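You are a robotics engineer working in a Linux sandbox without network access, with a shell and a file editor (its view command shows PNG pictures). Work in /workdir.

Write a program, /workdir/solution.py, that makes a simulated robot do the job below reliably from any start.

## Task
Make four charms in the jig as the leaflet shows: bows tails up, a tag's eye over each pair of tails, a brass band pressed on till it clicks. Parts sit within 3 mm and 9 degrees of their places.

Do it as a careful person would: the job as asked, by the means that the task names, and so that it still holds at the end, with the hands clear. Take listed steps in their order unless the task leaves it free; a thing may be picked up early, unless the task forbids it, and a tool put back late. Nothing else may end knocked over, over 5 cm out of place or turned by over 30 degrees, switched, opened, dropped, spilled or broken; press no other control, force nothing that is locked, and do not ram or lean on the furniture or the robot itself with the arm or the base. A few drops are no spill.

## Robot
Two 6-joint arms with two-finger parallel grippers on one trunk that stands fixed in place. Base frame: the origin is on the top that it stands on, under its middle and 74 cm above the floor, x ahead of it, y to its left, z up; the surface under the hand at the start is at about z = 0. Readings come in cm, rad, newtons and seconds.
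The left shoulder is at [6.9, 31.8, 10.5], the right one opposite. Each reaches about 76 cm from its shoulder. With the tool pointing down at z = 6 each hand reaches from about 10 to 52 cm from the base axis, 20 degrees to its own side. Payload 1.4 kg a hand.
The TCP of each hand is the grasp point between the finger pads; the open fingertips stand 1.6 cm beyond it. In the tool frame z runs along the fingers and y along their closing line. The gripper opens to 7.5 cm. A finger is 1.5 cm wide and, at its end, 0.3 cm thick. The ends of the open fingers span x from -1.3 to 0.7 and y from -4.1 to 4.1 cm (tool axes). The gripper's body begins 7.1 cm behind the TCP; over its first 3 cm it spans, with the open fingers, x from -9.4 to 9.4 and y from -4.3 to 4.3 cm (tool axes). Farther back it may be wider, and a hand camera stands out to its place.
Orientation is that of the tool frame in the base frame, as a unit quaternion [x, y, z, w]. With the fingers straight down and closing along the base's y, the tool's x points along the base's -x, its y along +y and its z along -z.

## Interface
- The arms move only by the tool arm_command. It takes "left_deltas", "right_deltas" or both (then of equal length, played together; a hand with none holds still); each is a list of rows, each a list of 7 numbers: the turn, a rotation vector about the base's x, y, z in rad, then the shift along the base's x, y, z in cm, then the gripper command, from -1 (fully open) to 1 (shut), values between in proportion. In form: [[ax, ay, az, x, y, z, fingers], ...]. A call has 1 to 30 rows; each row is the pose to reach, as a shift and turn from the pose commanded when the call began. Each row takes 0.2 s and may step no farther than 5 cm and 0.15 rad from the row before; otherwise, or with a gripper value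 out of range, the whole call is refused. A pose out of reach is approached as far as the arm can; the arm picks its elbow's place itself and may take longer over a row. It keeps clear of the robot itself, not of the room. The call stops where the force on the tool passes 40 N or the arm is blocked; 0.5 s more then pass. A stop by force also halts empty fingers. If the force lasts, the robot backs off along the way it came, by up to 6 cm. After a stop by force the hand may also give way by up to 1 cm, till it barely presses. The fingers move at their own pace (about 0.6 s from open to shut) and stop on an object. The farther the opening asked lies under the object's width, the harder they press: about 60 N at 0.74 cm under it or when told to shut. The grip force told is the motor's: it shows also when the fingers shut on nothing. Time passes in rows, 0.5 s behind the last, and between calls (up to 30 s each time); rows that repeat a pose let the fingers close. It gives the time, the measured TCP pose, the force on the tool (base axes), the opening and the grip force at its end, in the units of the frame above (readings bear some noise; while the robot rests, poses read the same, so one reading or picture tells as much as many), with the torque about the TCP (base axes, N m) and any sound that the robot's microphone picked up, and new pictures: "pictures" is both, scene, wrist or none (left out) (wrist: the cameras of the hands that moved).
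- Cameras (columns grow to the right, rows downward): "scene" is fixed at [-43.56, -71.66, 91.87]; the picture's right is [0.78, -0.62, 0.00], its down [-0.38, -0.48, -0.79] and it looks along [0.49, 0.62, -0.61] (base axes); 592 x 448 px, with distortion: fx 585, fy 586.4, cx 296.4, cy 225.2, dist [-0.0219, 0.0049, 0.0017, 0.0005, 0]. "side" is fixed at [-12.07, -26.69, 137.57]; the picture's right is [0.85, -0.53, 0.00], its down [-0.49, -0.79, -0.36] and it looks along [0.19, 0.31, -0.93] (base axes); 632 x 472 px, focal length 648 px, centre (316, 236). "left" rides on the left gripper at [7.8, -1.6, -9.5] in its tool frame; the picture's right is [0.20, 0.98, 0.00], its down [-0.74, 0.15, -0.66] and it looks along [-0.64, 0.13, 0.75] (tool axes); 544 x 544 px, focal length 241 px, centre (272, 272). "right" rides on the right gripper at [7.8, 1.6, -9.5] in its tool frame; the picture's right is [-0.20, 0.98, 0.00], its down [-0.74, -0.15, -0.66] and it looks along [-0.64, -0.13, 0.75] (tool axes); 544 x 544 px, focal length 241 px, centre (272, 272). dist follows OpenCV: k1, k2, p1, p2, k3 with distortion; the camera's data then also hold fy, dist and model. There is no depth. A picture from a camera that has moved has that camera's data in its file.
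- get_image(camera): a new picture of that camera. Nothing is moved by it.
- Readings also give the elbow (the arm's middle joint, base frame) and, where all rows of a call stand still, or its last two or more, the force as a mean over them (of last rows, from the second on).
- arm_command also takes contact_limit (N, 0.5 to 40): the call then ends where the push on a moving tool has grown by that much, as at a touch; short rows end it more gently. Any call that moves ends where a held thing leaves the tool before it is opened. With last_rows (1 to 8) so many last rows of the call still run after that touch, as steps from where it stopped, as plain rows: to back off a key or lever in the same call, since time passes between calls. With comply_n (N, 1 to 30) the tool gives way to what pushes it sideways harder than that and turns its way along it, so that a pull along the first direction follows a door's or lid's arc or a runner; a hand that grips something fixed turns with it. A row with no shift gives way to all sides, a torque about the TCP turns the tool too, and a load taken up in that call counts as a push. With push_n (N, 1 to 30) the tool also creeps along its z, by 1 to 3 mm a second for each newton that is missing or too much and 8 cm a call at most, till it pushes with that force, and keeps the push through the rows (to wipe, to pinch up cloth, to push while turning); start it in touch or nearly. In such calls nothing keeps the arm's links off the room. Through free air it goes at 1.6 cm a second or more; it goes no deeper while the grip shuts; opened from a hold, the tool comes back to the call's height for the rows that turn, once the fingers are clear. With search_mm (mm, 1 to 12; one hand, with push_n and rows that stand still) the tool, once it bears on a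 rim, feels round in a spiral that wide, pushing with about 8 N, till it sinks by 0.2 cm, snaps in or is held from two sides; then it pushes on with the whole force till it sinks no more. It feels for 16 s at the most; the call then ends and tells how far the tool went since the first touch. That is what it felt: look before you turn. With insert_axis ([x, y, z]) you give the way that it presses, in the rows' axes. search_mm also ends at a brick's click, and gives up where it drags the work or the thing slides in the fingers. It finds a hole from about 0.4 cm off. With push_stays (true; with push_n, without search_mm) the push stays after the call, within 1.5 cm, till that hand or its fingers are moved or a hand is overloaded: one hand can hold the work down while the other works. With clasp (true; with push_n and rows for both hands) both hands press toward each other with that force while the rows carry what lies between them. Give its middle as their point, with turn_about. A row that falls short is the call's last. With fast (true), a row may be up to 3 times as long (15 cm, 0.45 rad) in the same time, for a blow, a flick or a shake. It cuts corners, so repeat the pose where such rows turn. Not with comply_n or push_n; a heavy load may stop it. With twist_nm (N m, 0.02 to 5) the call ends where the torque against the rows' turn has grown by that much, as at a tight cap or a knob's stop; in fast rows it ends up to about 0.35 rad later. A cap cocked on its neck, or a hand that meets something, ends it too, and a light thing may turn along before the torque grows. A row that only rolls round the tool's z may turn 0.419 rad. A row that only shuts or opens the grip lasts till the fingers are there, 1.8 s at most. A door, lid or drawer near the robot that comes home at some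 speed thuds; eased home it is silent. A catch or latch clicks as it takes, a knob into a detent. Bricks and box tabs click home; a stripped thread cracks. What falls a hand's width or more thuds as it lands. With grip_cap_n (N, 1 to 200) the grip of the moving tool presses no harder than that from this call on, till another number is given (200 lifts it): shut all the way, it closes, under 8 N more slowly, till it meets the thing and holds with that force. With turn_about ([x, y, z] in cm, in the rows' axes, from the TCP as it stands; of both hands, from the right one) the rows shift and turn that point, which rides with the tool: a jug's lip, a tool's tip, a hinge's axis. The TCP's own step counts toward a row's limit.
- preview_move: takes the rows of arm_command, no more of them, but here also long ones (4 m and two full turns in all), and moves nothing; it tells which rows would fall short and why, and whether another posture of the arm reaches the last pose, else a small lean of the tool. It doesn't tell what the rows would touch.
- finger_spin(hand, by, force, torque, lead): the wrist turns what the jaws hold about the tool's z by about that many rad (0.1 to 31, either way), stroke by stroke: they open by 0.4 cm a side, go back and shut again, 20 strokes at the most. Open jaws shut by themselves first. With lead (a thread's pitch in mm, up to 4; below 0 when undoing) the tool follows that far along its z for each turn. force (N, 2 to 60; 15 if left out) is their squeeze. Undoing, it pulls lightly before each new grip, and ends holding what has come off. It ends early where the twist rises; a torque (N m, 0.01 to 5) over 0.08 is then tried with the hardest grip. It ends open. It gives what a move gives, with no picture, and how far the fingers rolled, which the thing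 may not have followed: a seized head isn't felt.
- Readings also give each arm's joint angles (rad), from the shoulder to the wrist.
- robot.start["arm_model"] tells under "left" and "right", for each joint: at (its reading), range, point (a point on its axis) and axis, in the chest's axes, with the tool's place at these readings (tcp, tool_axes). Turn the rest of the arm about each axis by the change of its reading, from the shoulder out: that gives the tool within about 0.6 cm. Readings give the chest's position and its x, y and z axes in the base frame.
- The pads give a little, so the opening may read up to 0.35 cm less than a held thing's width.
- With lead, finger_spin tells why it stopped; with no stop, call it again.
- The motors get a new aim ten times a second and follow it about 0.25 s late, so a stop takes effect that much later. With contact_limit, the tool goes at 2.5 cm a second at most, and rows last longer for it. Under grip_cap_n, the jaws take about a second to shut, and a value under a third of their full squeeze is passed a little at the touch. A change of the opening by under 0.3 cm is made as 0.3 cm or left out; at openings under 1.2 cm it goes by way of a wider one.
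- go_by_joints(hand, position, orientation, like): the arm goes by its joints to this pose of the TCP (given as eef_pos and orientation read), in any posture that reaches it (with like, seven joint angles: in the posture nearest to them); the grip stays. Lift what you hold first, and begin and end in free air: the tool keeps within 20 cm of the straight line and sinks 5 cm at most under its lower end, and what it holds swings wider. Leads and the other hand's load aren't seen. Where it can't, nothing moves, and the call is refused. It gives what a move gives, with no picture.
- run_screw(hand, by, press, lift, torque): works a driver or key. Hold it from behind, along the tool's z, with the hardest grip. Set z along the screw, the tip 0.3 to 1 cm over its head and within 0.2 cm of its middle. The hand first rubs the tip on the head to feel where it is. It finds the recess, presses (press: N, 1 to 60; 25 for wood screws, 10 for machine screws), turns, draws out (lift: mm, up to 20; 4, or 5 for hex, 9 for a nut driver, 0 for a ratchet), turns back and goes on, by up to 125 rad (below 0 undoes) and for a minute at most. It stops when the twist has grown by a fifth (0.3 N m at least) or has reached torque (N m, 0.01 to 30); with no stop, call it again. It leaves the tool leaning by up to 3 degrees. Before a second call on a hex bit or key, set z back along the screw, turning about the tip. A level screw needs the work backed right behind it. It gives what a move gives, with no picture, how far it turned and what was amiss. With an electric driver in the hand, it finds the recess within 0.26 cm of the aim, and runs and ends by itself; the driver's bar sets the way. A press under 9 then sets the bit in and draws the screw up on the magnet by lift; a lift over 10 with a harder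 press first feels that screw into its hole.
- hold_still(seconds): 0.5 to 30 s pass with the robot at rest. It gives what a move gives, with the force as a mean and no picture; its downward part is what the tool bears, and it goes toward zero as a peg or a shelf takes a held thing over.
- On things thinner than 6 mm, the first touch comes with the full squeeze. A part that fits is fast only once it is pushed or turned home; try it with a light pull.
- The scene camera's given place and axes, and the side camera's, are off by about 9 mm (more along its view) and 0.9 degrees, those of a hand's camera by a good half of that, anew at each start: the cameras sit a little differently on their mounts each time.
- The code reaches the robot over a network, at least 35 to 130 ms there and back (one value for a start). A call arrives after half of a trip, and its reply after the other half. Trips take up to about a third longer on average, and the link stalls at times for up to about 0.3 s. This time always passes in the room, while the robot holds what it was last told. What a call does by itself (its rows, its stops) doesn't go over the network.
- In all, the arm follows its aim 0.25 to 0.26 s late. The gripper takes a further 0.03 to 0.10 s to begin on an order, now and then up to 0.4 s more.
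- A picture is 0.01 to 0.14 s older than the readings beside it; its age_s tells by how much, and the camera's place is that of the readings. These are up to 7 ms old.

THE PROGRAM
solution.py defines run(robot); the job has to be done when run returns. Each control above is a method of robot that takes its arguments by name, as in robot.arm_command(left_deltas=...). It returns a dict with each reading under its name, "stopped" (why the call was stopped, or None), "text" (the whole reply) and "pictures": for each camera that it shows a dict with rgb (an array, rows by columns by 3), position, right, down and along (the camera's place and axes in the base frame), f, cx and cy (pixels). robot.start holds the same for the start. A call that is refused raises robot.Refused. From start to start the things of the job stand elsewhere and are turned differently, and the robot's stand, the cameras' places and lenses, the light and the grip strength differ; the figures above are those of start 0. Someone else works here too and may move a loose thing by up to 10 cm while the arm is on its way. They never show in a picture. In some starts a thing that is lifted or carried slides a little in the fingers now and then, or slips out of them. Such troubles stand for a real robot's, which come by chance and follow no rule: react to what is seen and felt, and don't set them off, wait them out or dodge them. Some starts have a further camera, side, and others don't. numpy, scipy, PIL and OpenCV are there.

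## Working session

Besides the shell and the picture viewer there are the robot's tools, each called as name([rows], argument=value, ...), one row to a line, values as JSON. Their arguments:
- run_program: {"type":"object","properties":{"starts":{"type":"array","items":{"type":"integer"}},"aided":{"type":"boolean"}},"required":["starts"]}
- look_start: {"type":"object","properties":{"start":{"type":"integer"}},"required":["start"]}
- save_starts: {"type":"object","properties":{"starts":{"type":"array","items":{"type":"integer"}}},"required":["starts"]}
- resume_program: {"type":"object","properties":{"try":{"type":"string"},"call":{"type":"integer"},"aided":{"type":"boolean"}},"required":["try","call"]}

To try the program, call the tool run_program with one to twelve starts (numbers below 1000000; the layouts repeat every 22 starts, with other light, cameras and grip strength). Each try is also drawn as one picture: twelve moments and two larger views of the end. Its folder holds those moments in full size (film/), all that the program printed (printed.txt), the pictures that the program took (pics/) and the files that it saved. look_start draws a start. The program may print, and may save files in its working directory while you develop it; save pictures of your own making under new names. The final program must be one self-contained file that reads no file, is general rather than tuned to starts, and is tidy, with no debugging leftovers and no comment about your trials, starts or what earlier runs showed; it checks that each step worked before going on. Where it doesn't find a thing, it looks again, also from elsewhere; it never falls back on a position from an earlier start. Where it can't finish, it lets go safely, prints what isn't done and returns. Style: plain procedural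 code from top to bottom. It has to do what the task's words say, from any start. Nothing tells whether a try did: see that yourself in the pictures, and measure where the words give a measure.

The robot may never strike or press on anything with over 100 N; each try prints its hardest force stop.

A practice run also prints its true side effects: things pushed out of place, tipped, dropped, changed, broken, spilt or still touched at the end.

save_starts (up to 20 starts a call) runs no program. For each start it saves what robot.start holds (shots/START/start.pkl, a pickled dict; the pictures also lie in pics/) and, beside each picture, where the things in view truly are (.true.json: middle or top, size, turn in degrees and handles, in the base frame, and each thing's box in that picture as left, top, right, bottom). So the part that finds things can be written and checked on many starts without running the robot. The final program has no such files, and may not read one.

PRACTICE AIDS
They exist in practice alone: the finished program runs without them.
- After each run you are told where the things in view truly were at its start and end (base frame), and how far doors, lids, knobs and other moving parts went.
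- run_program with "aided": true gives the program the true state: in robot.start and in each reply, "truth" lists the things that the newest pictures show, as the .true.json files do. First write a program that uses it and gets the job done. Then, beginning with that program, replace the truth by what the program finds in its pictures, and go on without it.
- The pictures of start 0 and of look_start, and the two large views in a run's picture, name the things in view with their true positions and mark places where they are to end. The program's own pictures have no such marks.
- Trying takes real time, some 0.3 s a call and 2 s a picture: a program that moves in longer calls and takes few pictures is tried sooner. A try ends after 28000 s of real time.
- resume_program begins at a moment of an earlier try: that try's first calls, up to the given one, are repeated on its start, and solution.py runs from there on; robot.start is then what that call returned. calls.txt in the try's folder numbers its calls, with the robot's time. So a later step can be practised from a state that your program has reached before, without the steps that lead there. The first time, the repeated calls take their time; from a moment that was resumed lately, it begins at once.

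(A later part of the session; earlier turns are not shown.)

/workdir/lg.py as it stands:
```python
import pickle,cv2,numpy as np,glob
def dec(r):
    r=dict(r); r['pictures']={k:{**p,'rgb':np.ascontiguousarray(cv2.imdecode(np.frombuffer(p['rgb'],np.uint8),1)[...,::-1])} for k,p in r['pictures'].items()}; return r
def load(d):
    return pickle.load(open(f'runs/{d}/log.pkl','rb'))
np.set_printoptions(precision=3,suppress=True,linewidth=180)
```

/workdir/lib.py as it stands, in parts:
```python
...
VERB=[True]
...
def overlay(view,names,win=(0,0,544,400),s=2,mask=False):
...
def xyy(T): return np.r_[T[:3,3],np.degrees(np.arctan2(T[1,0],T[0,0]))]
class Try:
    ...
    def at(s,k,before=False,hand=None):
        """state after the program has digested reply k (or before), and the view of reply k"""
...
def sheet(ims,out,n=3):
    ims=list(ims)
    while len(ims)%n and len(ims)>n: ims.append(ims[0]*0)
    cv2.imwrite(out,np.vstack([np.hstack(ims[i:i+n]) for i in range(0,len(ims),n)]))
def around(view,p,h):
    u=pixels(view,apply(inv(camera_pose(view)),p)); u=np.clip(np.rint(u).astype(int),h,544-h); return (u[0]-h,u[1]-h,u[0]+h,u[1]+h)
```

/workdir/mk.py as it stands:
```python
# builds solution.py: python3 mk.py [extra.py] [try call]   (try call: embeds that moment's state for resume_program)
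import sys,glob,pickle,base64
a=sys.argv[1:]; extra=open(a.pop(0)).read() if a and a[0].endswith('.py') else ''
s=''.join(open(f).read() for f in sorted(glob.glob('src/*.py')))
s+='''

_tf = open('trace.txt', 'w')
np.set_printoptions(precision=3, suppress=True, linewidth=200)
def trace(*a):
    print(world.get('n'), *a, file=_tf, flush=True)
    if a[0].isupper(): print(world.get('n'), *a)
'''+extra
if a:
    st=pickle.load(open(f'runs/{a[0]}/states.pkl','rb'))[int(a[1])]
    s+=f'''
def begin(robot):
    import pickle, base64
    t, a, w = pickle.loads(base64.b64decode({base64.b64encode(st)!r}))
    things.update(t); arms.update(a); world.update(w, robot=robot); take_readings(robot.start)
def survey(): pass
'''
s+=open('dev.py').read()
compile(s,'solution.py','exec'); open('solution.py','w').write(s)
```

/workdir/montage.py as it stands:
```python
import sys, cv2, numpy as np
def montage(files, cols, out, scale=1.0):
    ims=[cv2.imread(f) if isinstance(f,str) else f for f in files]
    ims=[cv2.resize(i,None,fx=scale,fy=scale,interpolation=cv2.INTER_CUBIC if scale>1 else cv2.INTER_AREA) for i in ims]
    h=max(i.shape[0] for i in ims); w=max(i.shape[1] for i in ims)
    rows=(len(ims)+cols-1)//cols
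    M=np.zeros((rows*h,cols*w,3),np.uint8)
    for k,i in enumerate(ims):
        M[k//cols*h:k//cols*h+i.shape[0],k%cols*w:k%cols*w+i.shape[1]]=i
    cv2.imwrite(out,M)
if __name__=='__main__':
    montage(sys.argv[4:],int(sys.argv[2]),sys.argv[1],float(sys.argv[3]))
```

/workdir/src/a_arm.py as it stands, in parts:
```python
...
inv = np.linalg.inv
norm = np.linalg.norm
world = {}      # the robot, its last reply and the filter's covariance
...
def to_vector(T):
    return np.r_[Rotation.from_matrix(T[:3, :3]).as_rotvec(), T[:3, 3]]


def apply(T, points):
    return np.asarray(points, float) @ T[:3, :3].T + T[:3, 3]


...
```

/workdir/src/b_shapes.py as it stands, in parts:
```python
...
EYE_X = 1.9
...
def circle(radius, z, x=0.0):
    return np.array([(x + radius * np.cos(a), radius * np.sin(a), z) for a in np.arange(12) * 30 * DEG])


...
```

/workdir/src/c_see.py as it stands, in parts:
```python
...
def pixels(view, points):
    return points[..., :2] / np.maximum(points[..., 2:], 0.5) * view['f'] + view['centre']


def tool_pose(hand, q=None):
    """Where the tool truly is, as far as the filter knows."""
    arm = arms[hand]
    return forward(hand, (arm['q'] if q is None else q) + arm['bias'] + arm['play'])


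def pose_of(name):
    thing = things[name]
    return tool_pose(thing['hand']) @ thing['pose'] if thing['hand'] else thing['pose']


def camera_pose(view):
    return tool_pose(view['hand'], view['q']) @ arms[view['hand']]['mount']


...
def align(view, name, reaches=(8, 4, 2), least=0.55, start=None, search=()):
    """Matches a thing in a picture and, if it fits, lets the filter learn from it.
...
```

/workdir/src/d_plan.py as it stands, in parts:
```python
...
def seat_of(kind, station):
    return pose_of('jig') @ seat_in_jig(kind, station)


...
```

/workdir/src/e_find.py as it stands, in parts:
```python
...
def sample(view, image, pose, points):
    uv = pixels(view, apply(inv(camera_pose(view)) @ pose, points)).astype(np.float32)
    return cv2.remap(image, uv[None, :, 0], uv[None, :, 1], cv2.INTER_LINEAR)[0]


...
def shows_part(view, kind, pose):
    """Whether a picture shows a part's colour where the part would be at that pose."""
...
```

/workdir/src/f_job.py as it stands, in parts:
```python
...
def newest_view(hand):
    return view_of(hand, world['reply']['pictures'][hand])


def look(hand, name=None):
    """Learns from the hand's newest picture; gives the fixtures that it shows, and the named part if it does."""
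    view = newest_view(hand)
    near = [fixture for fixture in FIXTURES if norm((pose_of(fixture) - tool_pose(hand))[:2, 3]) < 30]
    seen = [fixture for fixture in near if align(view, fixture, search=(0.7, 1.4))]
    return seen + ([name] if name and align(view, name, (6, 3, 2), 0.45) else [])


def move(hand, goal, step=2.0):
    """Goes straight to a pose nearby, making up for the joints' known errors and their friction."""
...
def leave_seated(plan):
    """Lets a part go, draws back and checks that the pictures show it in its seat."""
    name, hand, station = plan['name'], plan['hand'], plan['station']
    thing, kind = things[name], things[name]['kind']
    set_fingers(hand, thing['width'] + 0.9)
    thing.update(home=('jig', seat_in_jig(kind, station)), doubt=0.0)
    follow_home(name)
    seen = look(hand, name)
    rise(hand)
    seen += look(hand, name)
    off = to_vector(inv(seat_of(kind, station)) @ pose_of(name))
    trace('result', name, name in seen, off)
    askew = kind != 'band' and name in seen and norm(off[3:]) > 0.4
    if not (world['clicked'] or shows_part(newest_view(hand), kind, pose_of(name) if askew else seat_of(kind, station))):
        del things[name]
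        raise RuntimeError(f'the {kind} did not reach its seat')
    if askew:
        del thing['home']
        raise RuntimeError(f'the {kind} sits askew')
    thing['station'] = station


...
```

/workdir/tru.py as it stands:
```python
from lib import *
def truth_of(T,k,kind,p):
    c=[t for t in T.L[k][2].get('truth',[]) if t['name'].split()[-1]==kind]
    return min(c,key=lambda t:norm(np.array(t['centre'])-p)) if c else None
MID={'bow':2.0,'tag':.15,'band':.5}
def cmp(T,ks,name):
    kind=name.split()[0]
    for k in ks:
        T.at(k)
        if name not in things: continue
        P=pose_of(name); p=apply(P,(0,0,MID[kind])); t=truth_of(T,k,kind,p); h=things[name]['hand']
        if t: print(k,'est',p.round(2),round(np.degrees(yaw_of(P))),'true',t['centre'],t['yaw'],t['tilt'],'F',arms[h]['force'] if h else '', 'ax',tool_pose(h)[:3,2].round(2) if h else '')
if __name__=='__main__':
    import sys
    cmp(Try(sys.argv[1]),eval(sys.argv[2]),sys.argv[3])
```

```bash
cd /workdir; python3 - <<'EOF'
def sub(f,a,b):
    s=open(f).read(); assert s.count(a)==1,(f,a,s.count(a)); open(f,'w').write(s.replace(a,b))
F='src/f_job.py'
sub(F,"""    off = to_vector(inv(seat_of(kind, station)) @ pose_of(name))
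    trace('result', name, name in seen, off)
    askew = kind != 'band' and name in seen and norm(off[3:]) > 0.4
    if not (world['clicked'] or shows_part(newest_view(hand), kind, pose_of(name) if askew else seat_of(kind, station))):
""","""    view = newest_view(hand)
    matched = name in seen or (kind == 'tag' and align(view, name, (8, 4, 2), 0.5, search=(0.4, 0.8)))
    trace('result', name, name in seen, matched, to_vector(inv(seat_of(kind, station)) @ pose_of(name)))
    askew = kind != 'band' and matched and norm((seat_of(kind, station) - pose_of(name))[:3, 3]) > 0.4
    shown = shows_part(view, kind, pose_of(name) if askew else seat_of(kind, station))
    if not (world['clicked'] or (shown and (matched or kind != 'tag'))):
""")
EOF
python3 mk.py x_drop.py
```

```text
(no output)
```

run_program(starts=[1,2,5,8,9,10,12,13], aided=true)

```text
start 1: the program ran to its end; ended at 220 s after 133 calls; force stops 0; side effects: none; picture: runs/022_start1/film.png
truly, at the start (base frame, cm): stiff-tailed bow middle [13.5, 44.7, 2.8], turned -74.0 degrees; blank tag middle [19.8, -11.0, 2.0], turned 17.0 degrees; stiff-tailed bow middle [15.4, 37.8, 2.8], turned -74.0 degrees; blank tag middle [21.1, -15.2, 2.0], turned 17.0 degrees; stiff-tailed bow middle [19.6, 46.5, 2.8], turned -74.0 degrees; blank tag middle [22.5, -19.4, 2.0], turned 17.0 degrees; stiff-tailed bow middle [21.6, 39.5, 2.8], turned -74.0 degrees; blank tag middle [23.8, -23.6, 2.0], turned 17.0 degrees; brass crimp band middle [39.2, -9.4, 0.5], turned -51.0 degrees; brass crimp band middle [34.7, 10.6, 0.5], turned 48.0 degrees; brass crimp band middle [33.3, 15.7, 0.5], turned -9.0 degrees; leaflet middle [52.3, 21.0, 13.3], turned -84.0 degrees; tag rest middle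 [24.7, -16.4, 0.9], turned -73.0 degrees; box of crimp bands middle [63.6, -29.0, 4.0], turned -96.0 degrees; bow holder middle [17.5, 42.1, 0.8], turned -74.0 degrees; red cord cone middle [63.6, 57.0, 8.4], turned -90.0 degrees
truly, at the end (base frame, cm): stiff-tailed bow middle [13.5, 44.7, 2.8], turned -74.0 degrees; blank tag middle [25.0, 24.8, 2.8], turned 0.0 degrees; stiff-tailed bow middle [15.4, 37.8, 2.8], turned -74.0 degrees; blank tag middle [21.1, -15.2, 2.0], turned 17.0 degrees; stiff-tailed bow middle [26.9, 24.9, 2.8], turned -90.0 degrees; blank tag middle [22.5, -19.4, 2.0], turned 17.0 degrees; stiff-tailed bow middle [28.9, 31.1, 0.8], turned -49.0 degrees; blank tag middle [23.8, -23.6, 2.0], turned 17.0 degrees; bow holder middle [17.5, 42.1, 0.8], turned -74.0 degrees; tag rest middle [24.7, -16.4, 0.9], turned -73.0 degrees; tape measure middle [13.6, -87.2, 0.9], turned -90.0 degrees; dish middle [27.1, -86.0, 1.3], turned 0.0 degrees
22 DROP bow 4 [26.045 29.352 10.677]
22 TROUBLE bow 0 the arm was stopped
70 DROP tag 5 [25.753 -0.889 12.211]
70 TROUBLE tag 0 the arm was stopped
89 REPLAN tag 18
91 REPLAN tag 18
99 RELAY tag 18
calls 134 real 644 cpu 19

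start 2: the program ran to its end; ended at 209 s after 128 calls; force stops 0; side effects: none; picture: runs/022_start2/film.png
truly, at the start (base frame, cm): stiff-tailed bow middle [29.5, 57.1, 2.8], turned -78.0 degrees; blank tag middle [30.2, 10.1, 2.0], turned 2.0 degrees; stiff-tailed bow middle [31.0, 50.0, 2.8], turned -78.0 degrees; blank tag middle [30.4, 5.7, 2.0], turned 2.0 degrees; stiff-tailed bow middle [35.7, 58.4, 2.8], turned -78.0 degrees; blank tag middle [30.6, 1.3, 2.0], turned 2.0 degrees; stiff-tailed bow middle [37.2, 51.4, 2.8], turned -78.0 degrees; blank tag middle [30.7, -3.1, 2.0], turned 2.0 degrees; brass crimp band middle [15.9, 21.1, 1.3], turned -2.0 degrees; brass crimp band middle [27.6, 38.3, 0.5], turned 91.0 degrees; brass crimp band middle [26.8, 22.4, 0.5], turned -112.0 degrees; brass crimp band middle [30.0, 24.7, 0.5], turned 18.0 degrees; leaflet middle [52.2, 30.2, 13.3], turned -90.0 degrees; box of crimp bands middle [58.6, -19.0, 4.0], turned -96.0 degrees; bow holder middle [33.3, 54.2, 0.8], turned -78.0 degrees; tag rest middle [33.5, 3.6, 0.9], turned -88.0 degrees
truly, at the end (base frame, cm): stiff-tailed bow middle [29.5, 57.1, 2.8], turned -78.0 degrees; blank tag middle [20.0, 34.9, 2.8], turned -1.0 degrees; stiff-tailed bow middle [21.9, 34.9, 2.8], turned -90.0 degrees; blank tag middle [30.4, 5.7, 2.0], turned 2.0 degrees; stiff-tailed bow middle [35.7, 58.4, 2.8], turned -78.0 degrees; blank tag middle [30.6, 1.3, 2.0], turned 2.0 degrees; stiff-tailed bow middle [37.2, 51.4, 2.8], turned -78.0 degrees; blank tag middle [30.7, -3.1, 2.0], turned 2.0 degrees; brass crimp band middle [29.5, 30.5, 0.5], turned -2.0 degrees; brass crimp band middle [27.6, 38.3, 0.5], turned 91.0 degrees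; brass crimp band middle [26.8, 22.4, 0.5], turned -112.0 degrees; brass crimp band middle [30.0, 24.7, 0.5], turned 18.0 degrees; bow holder middle [33.3, 54.2, 0.8], turned -78.0 degrees; dish middle [22.1, -76.0, 1.3], turned 0.0 degrees; tape measure middle [8.6, -77.2, 0.9], turned -90.0 degrees; leaflet middle [52.2, 30.2, 13.3], turned -90.0 degrees
21 RELAY band 13
37 DROP bow 2 [31.361 47.871 11.006]
37 TROUBLE bow 0 the arm was stopped
87 DROP tag 5 [32.028 14.755 10.9  ]
87 TROUBLE tag 0 the arm was stopped
calls 129 real 592 cpu 18

start 5: the program ran to its end; ended at 233 s after 132 calls; force stops 0; side effects: none; picture: runs/022_start5/film.png
truly, at the start (base frame, cm): stiff-tailed bow middle [24.5, 36.1, 2.8], turned -65.0 degrees; blank tag middle [22.7, -18.8, 2.0], turned -21.0 degrees; stiff-tailed bow middle [27.5, 29.6, 2.8], turned -65.0 degrees; blank tag middle [21.1, -22.9, 2.0], turned -21.0 degrees; stiff-tailed bow middle [30.3, 38.8, 2.8], turned -65.0 degrees; blank tag middle [19.6, -27.0, 2.0], turned -21.0 degrees; stiff-tailed bow middle [33.3, 32.2, 2.8], turned -65.0 degrees; blank tag middle [18.0, -31.1, 2.0], turned -21.0 degrees; brass crimp band middle [51.5, -23.9, 0.5], turned 145.0 degrees; brass crimp band middle [36.9, -24.6, 0.5], turned 9.0 degrees; bow holder middle [28.9, 34.2, 0.8], turned -65.0 degrees; tag rest middle [23.2, -26.0, 0.9], turned -111.0 degrees; leaflet middle [52.3, 6.4, 13.3], turned -98.0 degrees; box of crimp bands middle [63.6, -39.0, 4.0], turned -96.0 degrees; red cord cone middle [63.6, 47.0, 8.4], turned -90.0 degrees
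truly, at the end (base frame, cm): stiff-tailed bow middle [24.5, 36.1, 2.8], turned -65.0 degrees; blank tag middle [22.7, -18.8, 2.0], turned -21.0 degrees; stiff-tailed bow middle [27.5, 29.6, 2.8], turned -65.0 degrees; blank tag middle [19.6, -27.0, 2.0], turned -21.0 degrees; stiff-tailed bow middle [33.3, 32.2, 2.8], turned -65.0 degrees; blank tag middle [18.0, -31.1, 2.0], turned -21.0 degrees; brass crimp band middle [34.3, 10.1, 0.5], turned -177.0 degrees; bow holder middle [28.9, 34.2, 0.8], turned -65.0 degrees; tag rest middle [23.2, -26.0, 0.9], turned -111.0 degrees
24 DROP bow 3 [31.602 26.108 10.515]
24 TROUBLE bow 0 the arm was stopped
50 RELAY bow 17
84 DROP tag 6 [27.305  5.6   16.418]
84 TROUBLE tag 0 the arm was stopped
103 REPLAN tag 18
105 REPLAN tag 18
107 REPLAN tag 18
calls 133 real 652 cpu 21

start 8: the program ran to its end; ended at 190 s after 113 calls; force stops 0; side effects: none; picture: runs/022_start8/film.png
truly, at the start (base frame, cm): stiff-tailed bow middle [26.9, 47.4, 2.8], turned -116.0 degrees; blank tag middle [12.3, -5.7, 2.0], turned 3.0 degrees; stiff-tailed bow middle [23.8, 40.9, 2.8], turned -116.0 degrees; blank tag middle [12.6, -10.1, 2.0], turned 3.0 degrees; stiff-tailed bow middle [32.7, 44.7, 2.8], turned -116.0 degrees; blank tag middle [12.8, -14.5, 2.0], turned 3.0 degrees; stiff-tailed bow middle [29.6, 38.2, 2.8], turned -116.0 degrees; blank tag middle [13.0, -18.9, 2.0], turned 3.0 degrees; brass crimp band middle [35.7, 5.5, 0.5], turned 36.0 degrees; brass crimp band middle [35.3, 23.6, 0.5], turned -177.0 degrees; brass crimp band middle [33.2, -2.2, 0.5], turned -171.0 degrees; brass crimp band middle [36.0, -18.5, 0.5], turned 76.0 degrees; bow holder middle [28.2, 42.8, 0.8], turned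 -116.0 degrees; box of crimp bands middle [63.6, -29.0, 4.0], turned -96.0 degrees; leaflet middle [56.3, 7.4, 13.3], turned -104.0 degrees; tag rest middle [15.7, -12.1, 0.9], turned -87.0 degrees
truly, at the end (base frame, cm): stiff-tailed bow middle [26.9, 47.4, 2.8], turned -116.0 degrees; blank tag middle [24.1, 15.7, 1.0], turned -111.0 degrees; stiff-tailed bow middle [23.8, 40.9, 2.8], turned -116.0 degrees; blank tag middle [25.0, 24.8, 2.8], turned 0.0 degrees; stiff-tailed bow middle [26.9, 24.8, 2.8], turned -90.0 degrees; blank tag middle [12.8, -14.5, 2.0], turned 3.0 degrees; stiff-tailed bow middle [25.1, 34.4, 0.4], turned 13.0 degrees; blank tag middle [13.0, -18.9, 2.0], turned 3.0 degrees; brass crimp band middle [35.7, 5.5, 0.5], turned 36.0 degrees; brass crimp band middle [35.3, 23.6, 0.5], turned -177.0 degrees; brass crimp band middle [33.2, -2.2, 0.5], turned -171.0 degrees; brass crimp band middle [36.0, -18.5, 0.5], turned 76.0 degrees; bow holder middle [28.2, 42.8, 0.8], turned -116.0 degrees; tag rest middle [15.7, -12.1, 0.9], turned -87.0 degrees; tape measure middle [13.6, -87.2, 0.9], turned -90.0 degrees; dish middle [27.1, -86.0, 1.3], turned 0.0 degrees
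23 DROP bow 4 [29.035 32.785 10.796]
23 TROUBLE bow 0 the arm was stopped
71 DROP tag 5 [25.366 16.261 11.034]
71 TROUBLE tag 0 the arm was stopped
91 REPLAN tag 18
calls 114 real 555 cpu 17

start 9: the program ran to its end; ended at 208 s after 128 calls; force stops 0; side effects: none; picture: runs/022_start9/film.png
truly, at the start (base frame, cm): stiff-tailed bow middle [18.4, 44.8, 2.8], turned -56.0 degrees; blank tag middle [12.6, -8.6, 2.0], turned 3.0 degrees; stiff-tailed bow middle [22.4, 38.8, 2.8], turned -56.0 degrees; blank tag middle [12.8, -13.0, 2.0], turned 3.0 degrees; stiff-tailed bow middle [23.7, 48.3, 2.8], turned -56.0 degrees; blank tag middle [13.1, -17.4, 2.0], turned 3.0 degrees; stiff-tailed bow middle [27.7, 42.4, 2.8], turned -56.0 degrees; blank tag middle [13.3, -21.8, 2.0], turned 3.0 degrees; brass crimp band middle [5.1, -14.2, 0.5], turned 91.0 degrees; brass crimp band middle [11.8, 16.1, 0.5], turned 12.0 degrees; brass crimp band middle [29.4, 16.6, 0.5], turned -149.0 degrees; brass crimp band middle [36.5, -23.0, 0.5], turned 30.0 degrees; bow holder middle [23.0, 43.6, 0.8], turned -56.0 degrees; box of crimp bands middle [58.6, -29.0, 4.0], turned -96.0 degrees; leaflet middle [44.1, 2.7, 13.3], turned -97.0 degrees; tag rest middle [16.0, -15.0, 0.9], turned -87.0 degrees
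truly, at the end (base frame, cm): stiff-tailed bow middle [18.4, 44.8, 2.8], turned -56.0 degrees; blank tag middle [20.0, 25.0, 2.8], turned 0.0 degrees; stiff-tailed bow middle [21.9, 25.0, 2.8], turned -90.0 degrees; blank tag middle [12.8, -13.0, 2.0], turned 3.0 degrees; stiff-tailed bow middle [23.7, 48.3, 2.8], turned -56.0 degrees; blank tag middle [13.1, -17.4, 2.0], turned 3.0 degrees; stiff-tailed bow middle [27.1, 28.7, 0.4], turned -81.0 degrees; blank tag middle [13.3, -21.8, 2.0], turned 3.0 degrees; brass crimp band middle [5.1, -14.2, 0.5], turned 91.0 degrees; brass crimp band middle [11.8, 16.1, 0.5], turned 12.0 degrees; brass crimp band middle [29.4, 16.6, 0.5], turned -149.0 degrees; brass crimp band middle [36.5, -23.0, 0.5], turned 30.0 degrees; bow holder middle [23.0, 43.6, 0.8], turned -56.0 degrees; tag rest middle [16.0, -15.0, 0.9], turned -87.0 degrees; dish middle [22.1, -86.0, 1.3], turned 0.0 degrees; tape measure middle [8.6, -87.2, 0.9], turned -90.0 degrees
22 DROP bow 4 [24.75  27.906 10.757]
22 TROUBLE bow 0 the arm was stopped
68 DROP tag 5 [21.597  4.938 12.529]
68 TROUBLE tag 0 the arm was stopped
98 RELAY tag 18
calls 129 real 607 cpu 17

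start 10: the program ran to its end; ended at 209 s after 132 calls; force stops 0; side effects: none; picture: runs/022_start10/film.png
truly, at the start (base frame, cm): stiff-tailed bow middle [7.6, 59.5, 2.8], turned -68.0 degrees; blank tag middle [10.4, 1.4, 2.0], turned 2.0 degrees; stiff-tailed bow middle [10.3, 52.8, 2.8], turned -68.0 degrees; blank tag middle [10.5, -3.0, 2.0], turned 2.0 degrees; stiff-tailed bow middle [13.5, 61.9, 2.8], turned -68.0 degrees; blank tag middle [10.7, -7.4, 2.0], turned 2.0 degrees; stiff-tailed bow middle [16.2, 55.2, 2.8], turned -68.0 degrees; blank tag middle [10.8, -11.8, 2.0], turned 2.0 degrees; brass crimp band middle [26.5, -18.7, 0.5], turned 49.0 degrees; brass crimp band middle [28.6, 4.3, 0.5], turned 0.0 degrees; brass crimp band middle [22.2, 7.7, 0.5], turned -84.0 degrees; brass crimp band middle [18.8, -20.6, 0.5], turned -126.0 degrees; leaflet middle [45.3, 18.9, 13.3], turned -86.0 degrees; box of crimp bands middle [53.6, -19.0, 4.0], turned -96.0 degrees; bow holder middle [11.9, 57.3, 0.8], turned -68.0 degrees; tag rest middle [13.6, -5.1, 0.9], turned -88.0 degrees
truly, at the end (base frame, cm): stiff-tailed bow middle [7.6, 59.5, 2.8], turned -68.0 degrees; blank tag middle [15.0, 34.9, 2.8], turned -1.0 degrees; stiff-tailed bow middle [16.9, 34.8, 2.8], turned -90.0 degrees; blank tag middle [10.5, -3.0, 2.0], turned 2.0 degrees; stiff-tailed bow middle [13.6, 61.9, 2.8], turned -68.0 degrees; blank tag middle [10.7, -7.4, 2.0], turned 2.0 degrees; stiff-tailed bow middle [16.2, 55.2, 2.8], turned -68.0 degrees; blank tag middle [10.8, -11.8, 2.0], turned 2.0 degrees; brass crimp band middle [26.5, -18.7, 0.5], turned 49.0 degrees; brass crimp band middle [28.6, 4.3, 0.5], turned 0.0 degrees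; brass crimp band middle [22.2, 7.7, 0.5], turned -84.0 degrees; brass crimp band middle [18.8, -20.6, 0.5], turned -126.0 degrees; bow holder middle [11.9, 57.3, 0.8], turned -68.0 degrees; dish middle [17.1, -76.0, 1.3], turned 0.0 degrees; tape measure middle [3.6, -77.2, 0.9], turned -90.0 degrees
22 DROP bow 10 [16.718 44.68  11.165]
22 TROUBLE bow 0 the arm was stopped
71 DROP tag 1 [30.117 29.482 16.071]
71 TROUBLE tag 0 the arm was stopped
100 RELAY tag 18
calls 133 real 643 cpu 21

start 12: the program ran to its end; ended at 508 s after 360 calls; force stops 0; side effects: none; picture: runs/022_start12/film.png
truly, at the start (base frame, cm): stiff-tailed bow middle [11.3, 13.4, 2.8], turned -91.0 degrees; blank tag middle [30.5, -37.6, 2.0], turned -13.0 degrees; stiff-tailed bow middle [11.2, 6.2, 2.8], turned -91.0 degrees; blank tag middle [29.5, -41.9, 2.0], turned -13.0 degrees; stiff-tailed bow middle [17.7, 13.3, 2.8], turned -91.0 degrees; blank tag middle [28.6, -46.2, 2.0], turned -13.0 degrees; stiff-tailed bow middle [17.6, 6.1, 2.8], turned -91.0 degrees; blank tag middle [27.6, -50.4, 2.0], turned -13.0 degrees; brass crimp band middle [36.2, -6.6, 0.5], turned 168.0 degrees; brass crimp band middle [21.2, -62.8, 0.5], turned 169.0 degrees; brass crimp band middle [2.0, -53.0, 0.5], turned -68.0 degrees; tag rest middle [32.0, -44.7, 0.9], turned -103.0 degrees; leaflet middle [54.8, -11.9, 13.3], turned -90.0 degrees; red cord cone middle [63.6, 27.0, 8.4], turned -90.0 degrees; bow holder middle [14.4, 9.7, 0.8], turned -91.0 degrees; box of crimp bands middle [63.6, -59.0, 4.0], turned -96.0 degrees
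truly, at the end (base frame, cm): stiff-tailed bow middle [11.3, 13.4, 2.8], turned -91.0 degrees; blank tag middle [25.8, -6.0, 2.8], turned 162.0 degrees; stiff-tailed bow middle [11.2, 6.2, 2.8], turned -91.0 degrees; blank tag middle [25.1, -5.1, 3.1], turned 1.0 degrees; stiff-tailed bow middle [17.7, 13.3, 2.8], turned -91.0 degrees; blank tag middle [24.2, 5.8, 0.2], turned -32.0 degrees; stiff-tailed bow middle [26.9, -5.1, 2.8], turned -89.0 degrees; blank tag middle [15.0, -7.3, 0.2], turned -32.0 degrees; brass crimp band middle [21.2, -62.8, 0.5], turned 169.0 degrees; brass crimp band middle [2.0, -53.0, 0.5], turned -68.0 degrees; tag rest middle [32.0, -44.7, 0.9], turned -103.0 degrees; bow holder middle [14.4, 9.7, 0.8], turned -91.0 degrees; red cord cone middle [63.6, 27.0, 8.4], turned -90.0 degrees
17 RELAY band 11
33 DROP bow 4 [19.707  4.463 10.884]
33 TROUBLE bow 0 the arm was stopped
61 BLOCKED bow 15 0.6 [-0.007 -0.073  0.585] 0.01 0.01
81 DROP tag 5 [ 30.818 -33.728  10.642]
81 TROUBLE tag 0 the arm was stopped
117 BLOCKED tag 16 0 [0.163 0.597 0.622] 0.01 0.09
126 BLOCKED tag 16 1.0 [0.513 0.482 0.916] 0.01 0.04
137 BLOCKED tag 16 0.4 [0.138 0.287 0.764] 0.09 0.17
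141 TROUBLE tag 0 the tag sits askew
175 BLOCKED tag 8 0 [-0.078 -0.078  0.544] 0.1 -0.03
184 BLOCKED tag 8 0 [-0.038 -0.053  0.526] 0.06 -0.04
195 BLOCKED tag 8 0 [-0.007 -0.028  0.571] 0.0 -0.05
208 BLOCKED tag 8 0 [-0.069  0.003  0.588] 0.04 -0.05
219 BLOCKED tag 8 0 [-0.076  0.027  0.611] 0.02 -0.06
228 BLOCKED tag 8 0 [-0.11  -0.017  0.614] -0.04 -0.06
229 TROUBLE tag 0 the tag does not go in
270 BLOCKED tag 7 0 [-0.078  0.035  0.706] -0.02 -0.03
283 BLOCKED tag 7 0 [-0.067  0.03   0.781] -0.04 -0.04
292 BLOCKED tag 7 0 [0.035 0.042 0.765] -0.05 -0.05
298 BLOCKED tag 7 1.0 [0.324 0.395 0.55 ] -0.05 0.05
307 BLOCKED tag 7 0.4 [-0.116  0.011  0.624] 0.04 0.11
316 BLOCKED tag 7 0 [0.08  0.025 0.807] 0.13 -0.01
317 TROUBLE tag 0 the tag does not go in
calls 361 real 2118 cpu 39

start 13: the program ran to its end; ended at 200 s after 123 calls; force stops 0; side effects: none; picture: runs/022_start13/film.png
truly, at the start (base frame, cm): stiff-tailed bow middle [30.3, 56.3, 2.8], turned -123.0 degrees; blank tag middle [12.8, -4.4, 2.0], turned -4.0 degrees; stiff-tailed bow middle [26.4, 50.2, 2.8], turned -123.0 degrees; blank tag middle [12.5, -8.8, 2.0], turned -4.0 degrees; stiff-tailed bow middle [35.7, 52.8, 2.8], turned -123.0 degrees; blank tag middle [12.2, -13.2, 2.0], turned -4.0 degrees; stiff-tailed bow middle [31.8, 46.7, 2.8], turned -123.0 degrees; blank tag middle [11.9, -17.6, 2.0], turned -4.0 degrees; brass crimp band middle [42.0, -12.3, 0.5], turned 44.0 degrees; bow holder middle [31.1, 51.5, 0.8], turned -123.0 degrees; box of crimp bands middle [63.6, -24.0, 4.0], turned -96.0 degrees; tag rest middle [15.3, -11.2, 0.9], turned -94.0 degrees; leaflet middle [55.4, 12.0, 13.3], turned -86.0 degrees; red cord cone middle [63.6, 62.0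, 8.4], turned -90.0 degrees
truly, at the end (base frame, cm): stiff-tailed bow middle [30.3, 56.3, 2.8], turned -123.0 degrees; blank tag middle [12.8, -4.4, 2.0], turned -4.0 degrees; stiff-tailed bow middle [26.4, 50.2, 2.8], turned -123.0 degrees; blank tag middle [25.0, 29.9, 2.8], turned 0.0 degrees; stiff-tailed bow middle [26.9, 29.9, 2.8], turned -90.0 degrees; blank tag middle [12.2, -13.2, 2.0], turned -4.0 degrees; stiff-tailed bow middle [32.3, 37.1, 0.4], turned -106.0 degrees; blank tag middle [11.9, -17.6, 2.0], turned -4.0 degrees; bow holder middle [31.1, 51.5, 0.8], turned -123.0 degrees; tape measure middle [13.6, -82.2, 0.9], turned -90.0 degrees; dish middle [27.1, -81.0, 1.3], turned 0.0 degrees
19 RELAY band 13
35 DROP bow 4 [29.644 37.023 10.786]
35 TROUBLE bow 0 the arm was stopped
83 DROP tag 6 [27.865 20.773 11.561]
83 TROUBLE tag 0 the arm was stopped
calls 124 real 581 cpu 18
```

```bash
cd /workdir; grep -nE "^[0-9]+ (stray|eye|plan|parts|closed|TROUBLE|result|DROP)" runs/022_start12/trace.txt | sed -n 1,40p | cut -c1-220; cat g26.py; for s in 8 9 13 1; do echo == $s; grep -E "^[0-9]+ (stray|plan|TROUBLE|DROP)" runs/022_start$s/trace.txt | cut -c1-200 | head -12; done
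```

```text
37:6 parts band [(array([ 24.8, -19.7,   0.8]), 5), (array([36.4, -7.5,  0. ]), 4)]
72:10 parts band [(array([ 24.3, -19.5,   0.8]), 5), (array([ -0.4, -52.3,   0. ]), 1), (array([35.9, -8. ,  0. ]), 4), (array([ 18.4, -63.2,   0. ]), 1)]
73:10 plan band 11 None right 1.057528066598175 [ 0.  0. -1.] [ 32.5 -17.5   0. ]
94:15 closed band 11 1.12 [-0.004 -0.005  0.002  0.032  0.025  0.083]
103:23 plan bow 4 0 right 0.3465168602636256 [ 0.  0. -1.] [27.199 -6.109  0.793]
122:28 closed bow 4 0.22 [-0.001  0.     0.002 -0.027  0.031 -0.102]
123:33 DROP bow 4 [19.707  4.463 10.884]
124:33 TROUBLE bow 0 the arm was stopped
174:47 parts bow [(array([19.6,  4.2,  1.6]), 3)]
175:47 stray bow 3 [19.459  4.545  2.724] (-6, 0, 0) 0.66 2.8166666666666678
176:47 stray tag 3 [19.459  4.545  2.724] (285, -25, 28) 0.37 2.9171858269470183
177:47 parts band [(array([ 31.4, -17.7,   0. ]), 6), (array([ 18.3, -63.3,   0. ]), 4), (array([35.3, -8.6,  0. ]), 5)]
178:47 plan bow 15 0 right 0.32164319602050384 [ 0.  0. -1.] [27.147 -6.095  0.775]
202:54 closed bow 15 0.22 [ 0.003 -0.009  0.001  0.066  0.099 -0.257]
245:71 result bow 15 True True [ 0.001  0.    -0.001  0.071 -0.082  0.002]
247:71 plan tag 5 0 right 0.4224057875028875 [ 0.  0. -1.] [25.235 -5.977  2.558]
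266:76 closed tag 5 1.69 [-0.001  0.001  0.004 -0.121 -0.039 -0.252]
267:81 DROP tag 5 [ 30.818 -33.728  10.642]
268:81 TROUBLE tag 0 the arm was stopped
318:95 parts band [(array([ 31.6, -17.7,   0. ]), 6), (array([ 18.5, -63.2,   0. ]), 4), (array([35.9, -8.1,  0. ]), 5)]
319:95 parts tag [(array([ 30.1, -33.6,   0. ]), 5)]
320:95 stray tag 5 [ 30.435 -33.57   -0.099] (168, 0, 0) 0.89 0.15000000000000005
321:95 stray bow 5 [ 30.435 -33.57   -0.099] (264, 0, 90) 0.46 0.3798076211353316
322:95 plan tag 16 0 right 3.407887608552919 [ 0.  0. -1.] [25.216 -5.962  2.56 ]
328:97 eye 0.43652454 0.53799224
355:105 closed tag 16 5.04 [-0.002 -0.004  0.001  0.009  0.115  0.028]
485:141 result tag 16 True True [-0.005  0.002 -0.423  0.227 -0.514 -0.006]
487:141 TROUBLE tag 0 the tag sits askew
537:154 parts band [(array([ 32. , -17.5,   0. ]), 6), (array([ 18.2, -63.2,   0. ]), 5), (array([35.8, -8.2,  0. ]), 2), (array([ -0.6, -52.6,   0. ]), 1)]
538:154 parts tag [(array([24.7, -6. ,  0.8]), 3)]
539:154 stray tag 3 [24.597 -6.409  2.731] (294, 0, 28) 0.57 2.565184931991179
540:154 stray bow 3 [24.597 -6.409  2.731] (48, 0, 90) 0.37 2.9798076211353317
541:154 plan tag 8 0 right 1.5273085811594087 [-0.174  0.    -0.985] [25.222 -5.94   2.567]
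561:161 closed tag 8 1.69 [ 0.002  0.003 -0.001  0.041 -0.019  0.098]
832:229 TROUBLE tag 0 the tag does not go in
889:250 parts band [(array([ 32.2, -17.3,   0. ]), 6), (array([ 18.5, -63.4,   0. ]), 4), (array([35.6, -8. ,  0. ]), 5)]
890:250 parts tag [(array([14.7, -7.9,  0. ]), 5), (array([24.7, -5.7,  0.8]), 5)]
891:250 stray tag 5 [15.139 -7.644  0.032] (144, 0, 0) 0.88 0.15000000000000005
892:250 stray bow 5 [15.139 -7.644  0.032] (240, 0, 90) 0.47 0.3798076211353316
893:250 stray tag 5 [24.407 -6.282  2.681] (54, 25, 42) 0.63 2.664589504272032
import sys,time
from tru import *
VERB[0]=False
for d,k,kind in (('021_start0',40,'bow'),('021_start1',141,'bow'),('021_start2',56,'bow'),('021_start3',34,'bow'),('021_start5',43,'bow'),('021_start1',188,'tag')):
    T=Try(d); T.at(k)
    for n in loose_parts(kind):
        if 'home' in things[n]: continue
        W=ways_for(n); tk=takings(n,pose_of(n),W)
        print(d,n,xyy(pose_of(n)).round(1),things[n]['lying'],round(things[n]['doubt'],1),'ways',len(W),'takings',len(tk))
        if kind=='bow':
          for c,take,put in W[::3]:
            P=pose_of(n)@take; o=[]
            for h in HANDS:
                q=joints(h,P); o.append((round(spare_of(h,q).min(),2),round(clearance(h,q,1.4,[n],arms[other(h)]['parking']),2)))
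            print('   ',P[:3,2].round(2),'tipz',apply(P,(0,0,TIP))[2].round(2),o)
        if tk:
            t0=time.time(); p=plan_set_down(n,tk,0); print('   relay',p and p['cost'],round(time.time()-t0,1))
== 8
12 plan bow 4 0 left 0.23304231912920978 [ 0.  0. -1.] [26.551 24.927  0.793]
23 DROP bow 4 [29.035 32.785 10.796]
23 TROUBLE bow 0 the arm was stopped
42 stray bow 5 [25.354 33.868 -0.492] (102, 0, 90) 0.78 1.875884572681199
42 stray tag 5 [25.354 33.868 -0.492] (21, 0, 0) 0.51 1.75
42 plan bow 3 0 left 0.250064130334129 [ 0.  0. -1.] [26.623 24.863  0.767]
61 plan tag 5 0 left 0.4853238497632683 [ 0.  0. -1.] [24.74  24.879  2.565]
71 DROP tag 5 [25.366 16.261 11.034]
71 TROUBLE tag 0 the arm was stopped
90 stray tag 5 [25.398 33.888 -0.619] (18, 0, 28) 0.54 1.3295946240328604
90 stray bow 5 [25.398 33.888 -0.619] (105, 0, 90) 0.78 1.8999999999999997
90 stray tag 4 [24.145 15.329 -0.013] (60, 0, 14) 0.76 2.4348955126836835
== 9
12 plan bow 4 0 left 0.17734542775604792 [ 0.  0. -1.] [21.701 24.62   0.798]
22 DROP bow 4 [24.75  27.906 10.757]
22 TROUBLE bow 0 the arm was stopped
40 stray bow 4 [26.097 28.243  0.314] (9, 0, 90) 0.75 0.3798076211353316
40 stray tag 4 [26.097 28.243  0.314] (105, 0, 0) 0.55 0.15000000000000005
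40 stray bow 1 [55.474 59.67   0.662] (129, 0, 0) 0.36 1.2166666666666677
40 plan bow 2 0 left 0.17965451521512005 [ 0.  0. -1.] [21.713 24.588  0.794]
57 plan tag 5 0 left 0.5349660830220758 [ 0.  0. -1.] [19.985 24.549  2.583]
68 DROP tag 5 [21.597  4.938 12.529]
68 TROUBLE tag 0 the arm was stopped
87 stray tag 5 [26.591 28.096 -0.528] (93, 0, 0) 0.56 0.15000000000000005
87 stray bow 5 [26.591 28.096 -0.528] (6, 0, 90) 0.71 0.37980762113533156
== 13
12 plan band 13 None left 0.537763873667191 [ 0.  0. -1.] [35. 20.  0.]
25 plan bow 4 0 left 0.24951989362449606 [ 0.  0. -1.] [26.755 29.393  0.787]
35 DROP bow 4 [29.644 37.023 10.786]
35 TROUBLE bow 0 the arm was stopped
53 stray bow 5 [31.049 36.792  0.016] (345, 0, 90) 0.74 0.3798076211353316
53 stray tag 5 [31.049 36.792  0.016] (75, 0, 0) 0.56 0.15000000000000005
53 stray bow 1 [59.224 64.277  0.698] (192, 129, 0) 0.49 1.8856306166076675
53 plan bow 3 0 left 0.25906221412510166 [ 0.  0. -1.] [26.68  29.376  0.774]
73 plan tag 6 0 left 0.4584679527207902 [ 0.  0. -1.] [24.818 29.298  2.552]
83 DROP tag 6 [27.865 20.773 11.561]
83 TROUBLE tag 0 the arm was stopped
101 stray tag 5 [31.121 36.771 -0.072] (72, 0, 0) 0.56 0.15000000000000005
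== 1
12 plan bow 4 0 left 0.1947402020526986 [ 0.  0. -1.] [26.356 24.764  0.79 ]
22 DROP bow 4 [26.045 29.352 10.677]
22 TROUBLE bow 0 the arm was stopped
41 stray bow 4 [27.993 30.586  0.043] (42, 0, 90) 0.71 1.29
41 stray tag 4 [27.993 30.586  0.043] (114, 0, 42) 0.59 1.8177547700366976
41 plan bow 3 0 left 0.21763456124699065 [ 0.  0. -1.] [26.496 24.683  0.754]
58 plan tag 5 0 left 0.4971461074095245 [ 0.  0. -1.] [24.596 24.74   2.553]
70 DROP tag 5 [25.753 -0.889 12.211]
70 TROUBLE tag 0 the arm was stopped
88 stray tag 4 [27.937 30.65   0.145] (114, 0, 42) 0.6 1.8177547700366974
88 stray bow 4 [27.937 30.65   0.145] (45, 0, 90) 0.71 1.29
88 stray tag 7 [27.001 -1.127  0.549] (99, 0, 0) 0.83 1.1700000000000002
```

```bash
cd /workdir; cat lib.py cu.py tru.py | head -120
```

```text
from lg import *
from geo import zoom
from montage import montage
import glob as _g, types
VERB=[True]
def trace(*a):
    if VERB[0]: print(*a)
for _f in sorted(_g.glob('/workdir/src/*.py')): exec(compile(open(_f).read(),_f,'exec'))
def views_from(L,ks,hands=HANDS):
    out=[]
    for k in ks:
        r=dec(L[k][2])
        if 'time' in r: take_readings(r)
        for h in hands:
            if h in r['pictures']: v=view_of(h,r['pictures'][h]); v['k']=k; out.append(v)
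    return out
def start_from(L): begin(types.SimpleNamespace(start=dec(L[0][2])))
def overlay(view,names,win=(0,0,544,400),s=2,mask=False):
    im=zoom(np.clip(255*(view['rgb']/255)**.8,0,255).astype(np.uint8),*win,s,0)
    for n in names:
        X=inv(camera_pose(view))@pose_of(n); P,N,C=outline(view,SHAPES[things[n]['kind']][1],X)
        if not len(P): continue
        keep=in_sight(view,pixels(view,apply(X,P)))&~behind(P,inv(X)[:3,3],SHAPES[things[n]['kind']][0])
        for u in pixels(view,apply(X,P[keep])): cv2.circle(im,tuple(((u+.5-win[:2])*s*4).astype(int)),5,(255,255,0) if things[n]['kind'] in('bow','tag','band') else (255,0,255),-1,cv2.LINE_AA,2)
    if mask:
        cs,_=cv2.findContours(gripper_mask(view).astype(np.uint8),cv2.RETR_LIST,cv2.CHAIN_APPROX_NONE)
        for c in cs: cv2.polylines(im,[((c+.5-win[:2])*s).astype(np.int32)],True,(0,255,255))
    return im
def xyy(T): return np.r_[T[:3,3],np.degrees(np.arctan2(T[1,0],T[0,0]))]
class Try:
    def __init__(s,d): s.L=load(d); s.S=pickle.load(open(f'runs/{d}/states.pkl','rb'))
    def at(s,k,before=False,hand=None):
        """state after the program has digested reply k (or before), and the view of reply k"""
        t,a,w=pickle.loads(s.S[k-1 if before else k]); things.clear(); things.update(t); arms.clear(); arms.update(a); world.clear(); world.update(w)
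        for h in HANDS: arms[h].setdefault('failed',[])
        world.setdefault('empty',[])
        r=dec(s.L[k][2])
        if 'time' in r: take_readings(r)
        hs=[h for h in HANDS if h in r['pictures'] and hand in (None,h)]
        return view_of(hs[0],r['pictures'][hs[0]]) if hs else None
def sheet(ims,out,n=3):
    ims=list(ims)
    while len(ims)%n and len(ims)>n: ims.append(ims[0]*0)
    cv2.imwrite(out,np.vstack([np.hstack(ims[i:i+n]) for i in range(0,len(ims),n)]))
def around(view,p,h):
    u=pixels(view,apply(inv(camera_pose(view)),p)); u=np.clip(np.rint(u).astype(int),h,544-h); return (u[0]-h,u[1]-h,u[0]+h,u[1]+h)
# close-ups: python3 cu.py run "k list" out [win] [scale]
from lg import *
from geo import zoom
import sys
L=load(sys.argv[1]); ks=eval(sys.argv[2]); win=eval(sys.argv[4]) if len(sys.argv)>4 else (190,150,350,310); s=int(sys.argv[5]) if len(sys.argv)>5 else 3
ims=[]
for k in ks:
    r=dec(L[k][2])
    for h in ('left','right'):
        if h in r['pictures']:
            im=zoom(np.clip(255*(r['pictures'][h]['rgb']/255)**.7,0,255).astype(np.uint8),*win,s,0); cv2.putText(im,f'{k}{h[0]}',(4,18),0,.6,(255,255,0),2); ims.append(im)
n=max(1,1500//ims[0].shape[1])
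while len(ims)%n and len(ims)>n: ims.append(ims[0]*0)
cv2.imwrite(sys.argv[3],np.vstack([np.hstack(ims[i:i+n]) for i in range(0,len(ims),n)]))
from lib import *
def truth_of(T,k,kind,p):
    c=[t for t in T.L[k][2].get('truth',[]) if t['name'].split()[-1]==kind]
    return min(c,key=lambda t:norm(np.array(t['centre'])-p)) if c else None
MID={'bow':2.0,'tag':.15,'band':.5}
def cmp(T,ks,name):
    kind=name.split()[0]
    for k in ks:
        T.at(k)
        if name not in things: continue
        P=pose_of(name); p=apply(P,(0,0,MID[kind])); t=truth_of(T,k,kind,p); h=things[name]['hand']
        if t: print(k,'est',p.round(2),round(np.degrees(yaw_of(P))),'true',t['centre'],t['yaw'],t['tilt'],'F',arms[h]['force'] if h else '', 'ax',tool_pose(h)[:3,2].round(2) if h else '')
if __name__=='__main__':
    import sys
    cmp(Try(sys.argv[1]),eval(sys.argv[2]),sys.argv[3])
```

```bash
cd /workdir; cat > g27.py <<'EOF'
from tru import *
VERB[0]=False
T=Try('022_start12'); ims=[]
for k in (96,97,98,99,100,101,102,103,104,105):
    v=T.at(k)
    if v is None or 'tag 16' not in things: continue
    P=pose_of('tag 16'); t=truth_of(T,k,'tag',P[:3,3])
    a,b=(sample(v, v['red'], P, np.vstack([circle(0.1, 0.2, x), circle(0.22, 0.2, x)])).min() for x in (EYE_X, -EYE_X))
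    print(k,xyy(P).round(2),t and (t['centre'],t['yaw']),round(a,2),round(b,2),tool_pose('right')[:3,3].round(1))
    w=around(v,P[:3,3],50); im=overlay(v,['tag 16'],w,3)
    u=pixels(v,apply(inv(camera_pose(v))@P,(EYE_X,0,0.2))); cv2.circle(im,tuple(((u+.5-w[:2])*3).astype(int)),3,(0,255,255),1)
    cv2.putText(im,str(k),(4,18),0,.6,(255,255,0),2); ims.append(im)
sheet(ims,'v/a.png',5)
EOF
python3 g27.py | head -20
```

```text
97 [ 30.95 -33.81  -0.03 167.32] ([32.2, -32.7, 0.2], -10.0) 0.44 0.54 [ 30.5 -33.7  10.7]
98 [ 30.96 -33.82  -0.04 167.25] ([32.2, -32.7, 0.2], -10.0) 0.28 0.33 [ 30.8 -33.7   5.5]
99 [ 30.97 -33.83  -0.03 167.16] ([32.2, -32.7, 0.2], -10.0) 0.52 0.43 [ 31.  -33.9   3.3]
100 [ 30.97 -33.83  -0.03 167.16] ([32.2, -32.7, 0.2], -10.0) 0.64 0.16 [ 30.8 -33.9   1.6]
101 [ 30.97 -33.83  -0.03 167.14] ([32.2, -32.7, 0.2], -10.0) 0.66 0.17 [ 30.8 -33.9   1.7]
102 [ 30.97 -33.83  -0.03 167.11] ([32.2, -32.7, 0.2], -10.0) 0.64 0.13 [ 30.8 -33.9   1.7]
103 [ 30.97 -33.83  -0.02 167.1 ] ([32.2, -32.7, 0.2], -10.0) 0.67 0.16 [ 30.8 -33.9   1.7]
104 [ 30.97 -33.83  -0.02 167.1 ] ([32.2, -32.7, 0.2], -10.0) 0.63 0.21 [ 30.8 -33.9   1.6]
105 [ 30.85 -33.81  -0.02 167.16] ([32.1, -32.6, 0.2], -10.0) 0.63 0.17 [ 30.8 -33.9   1.6]
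```

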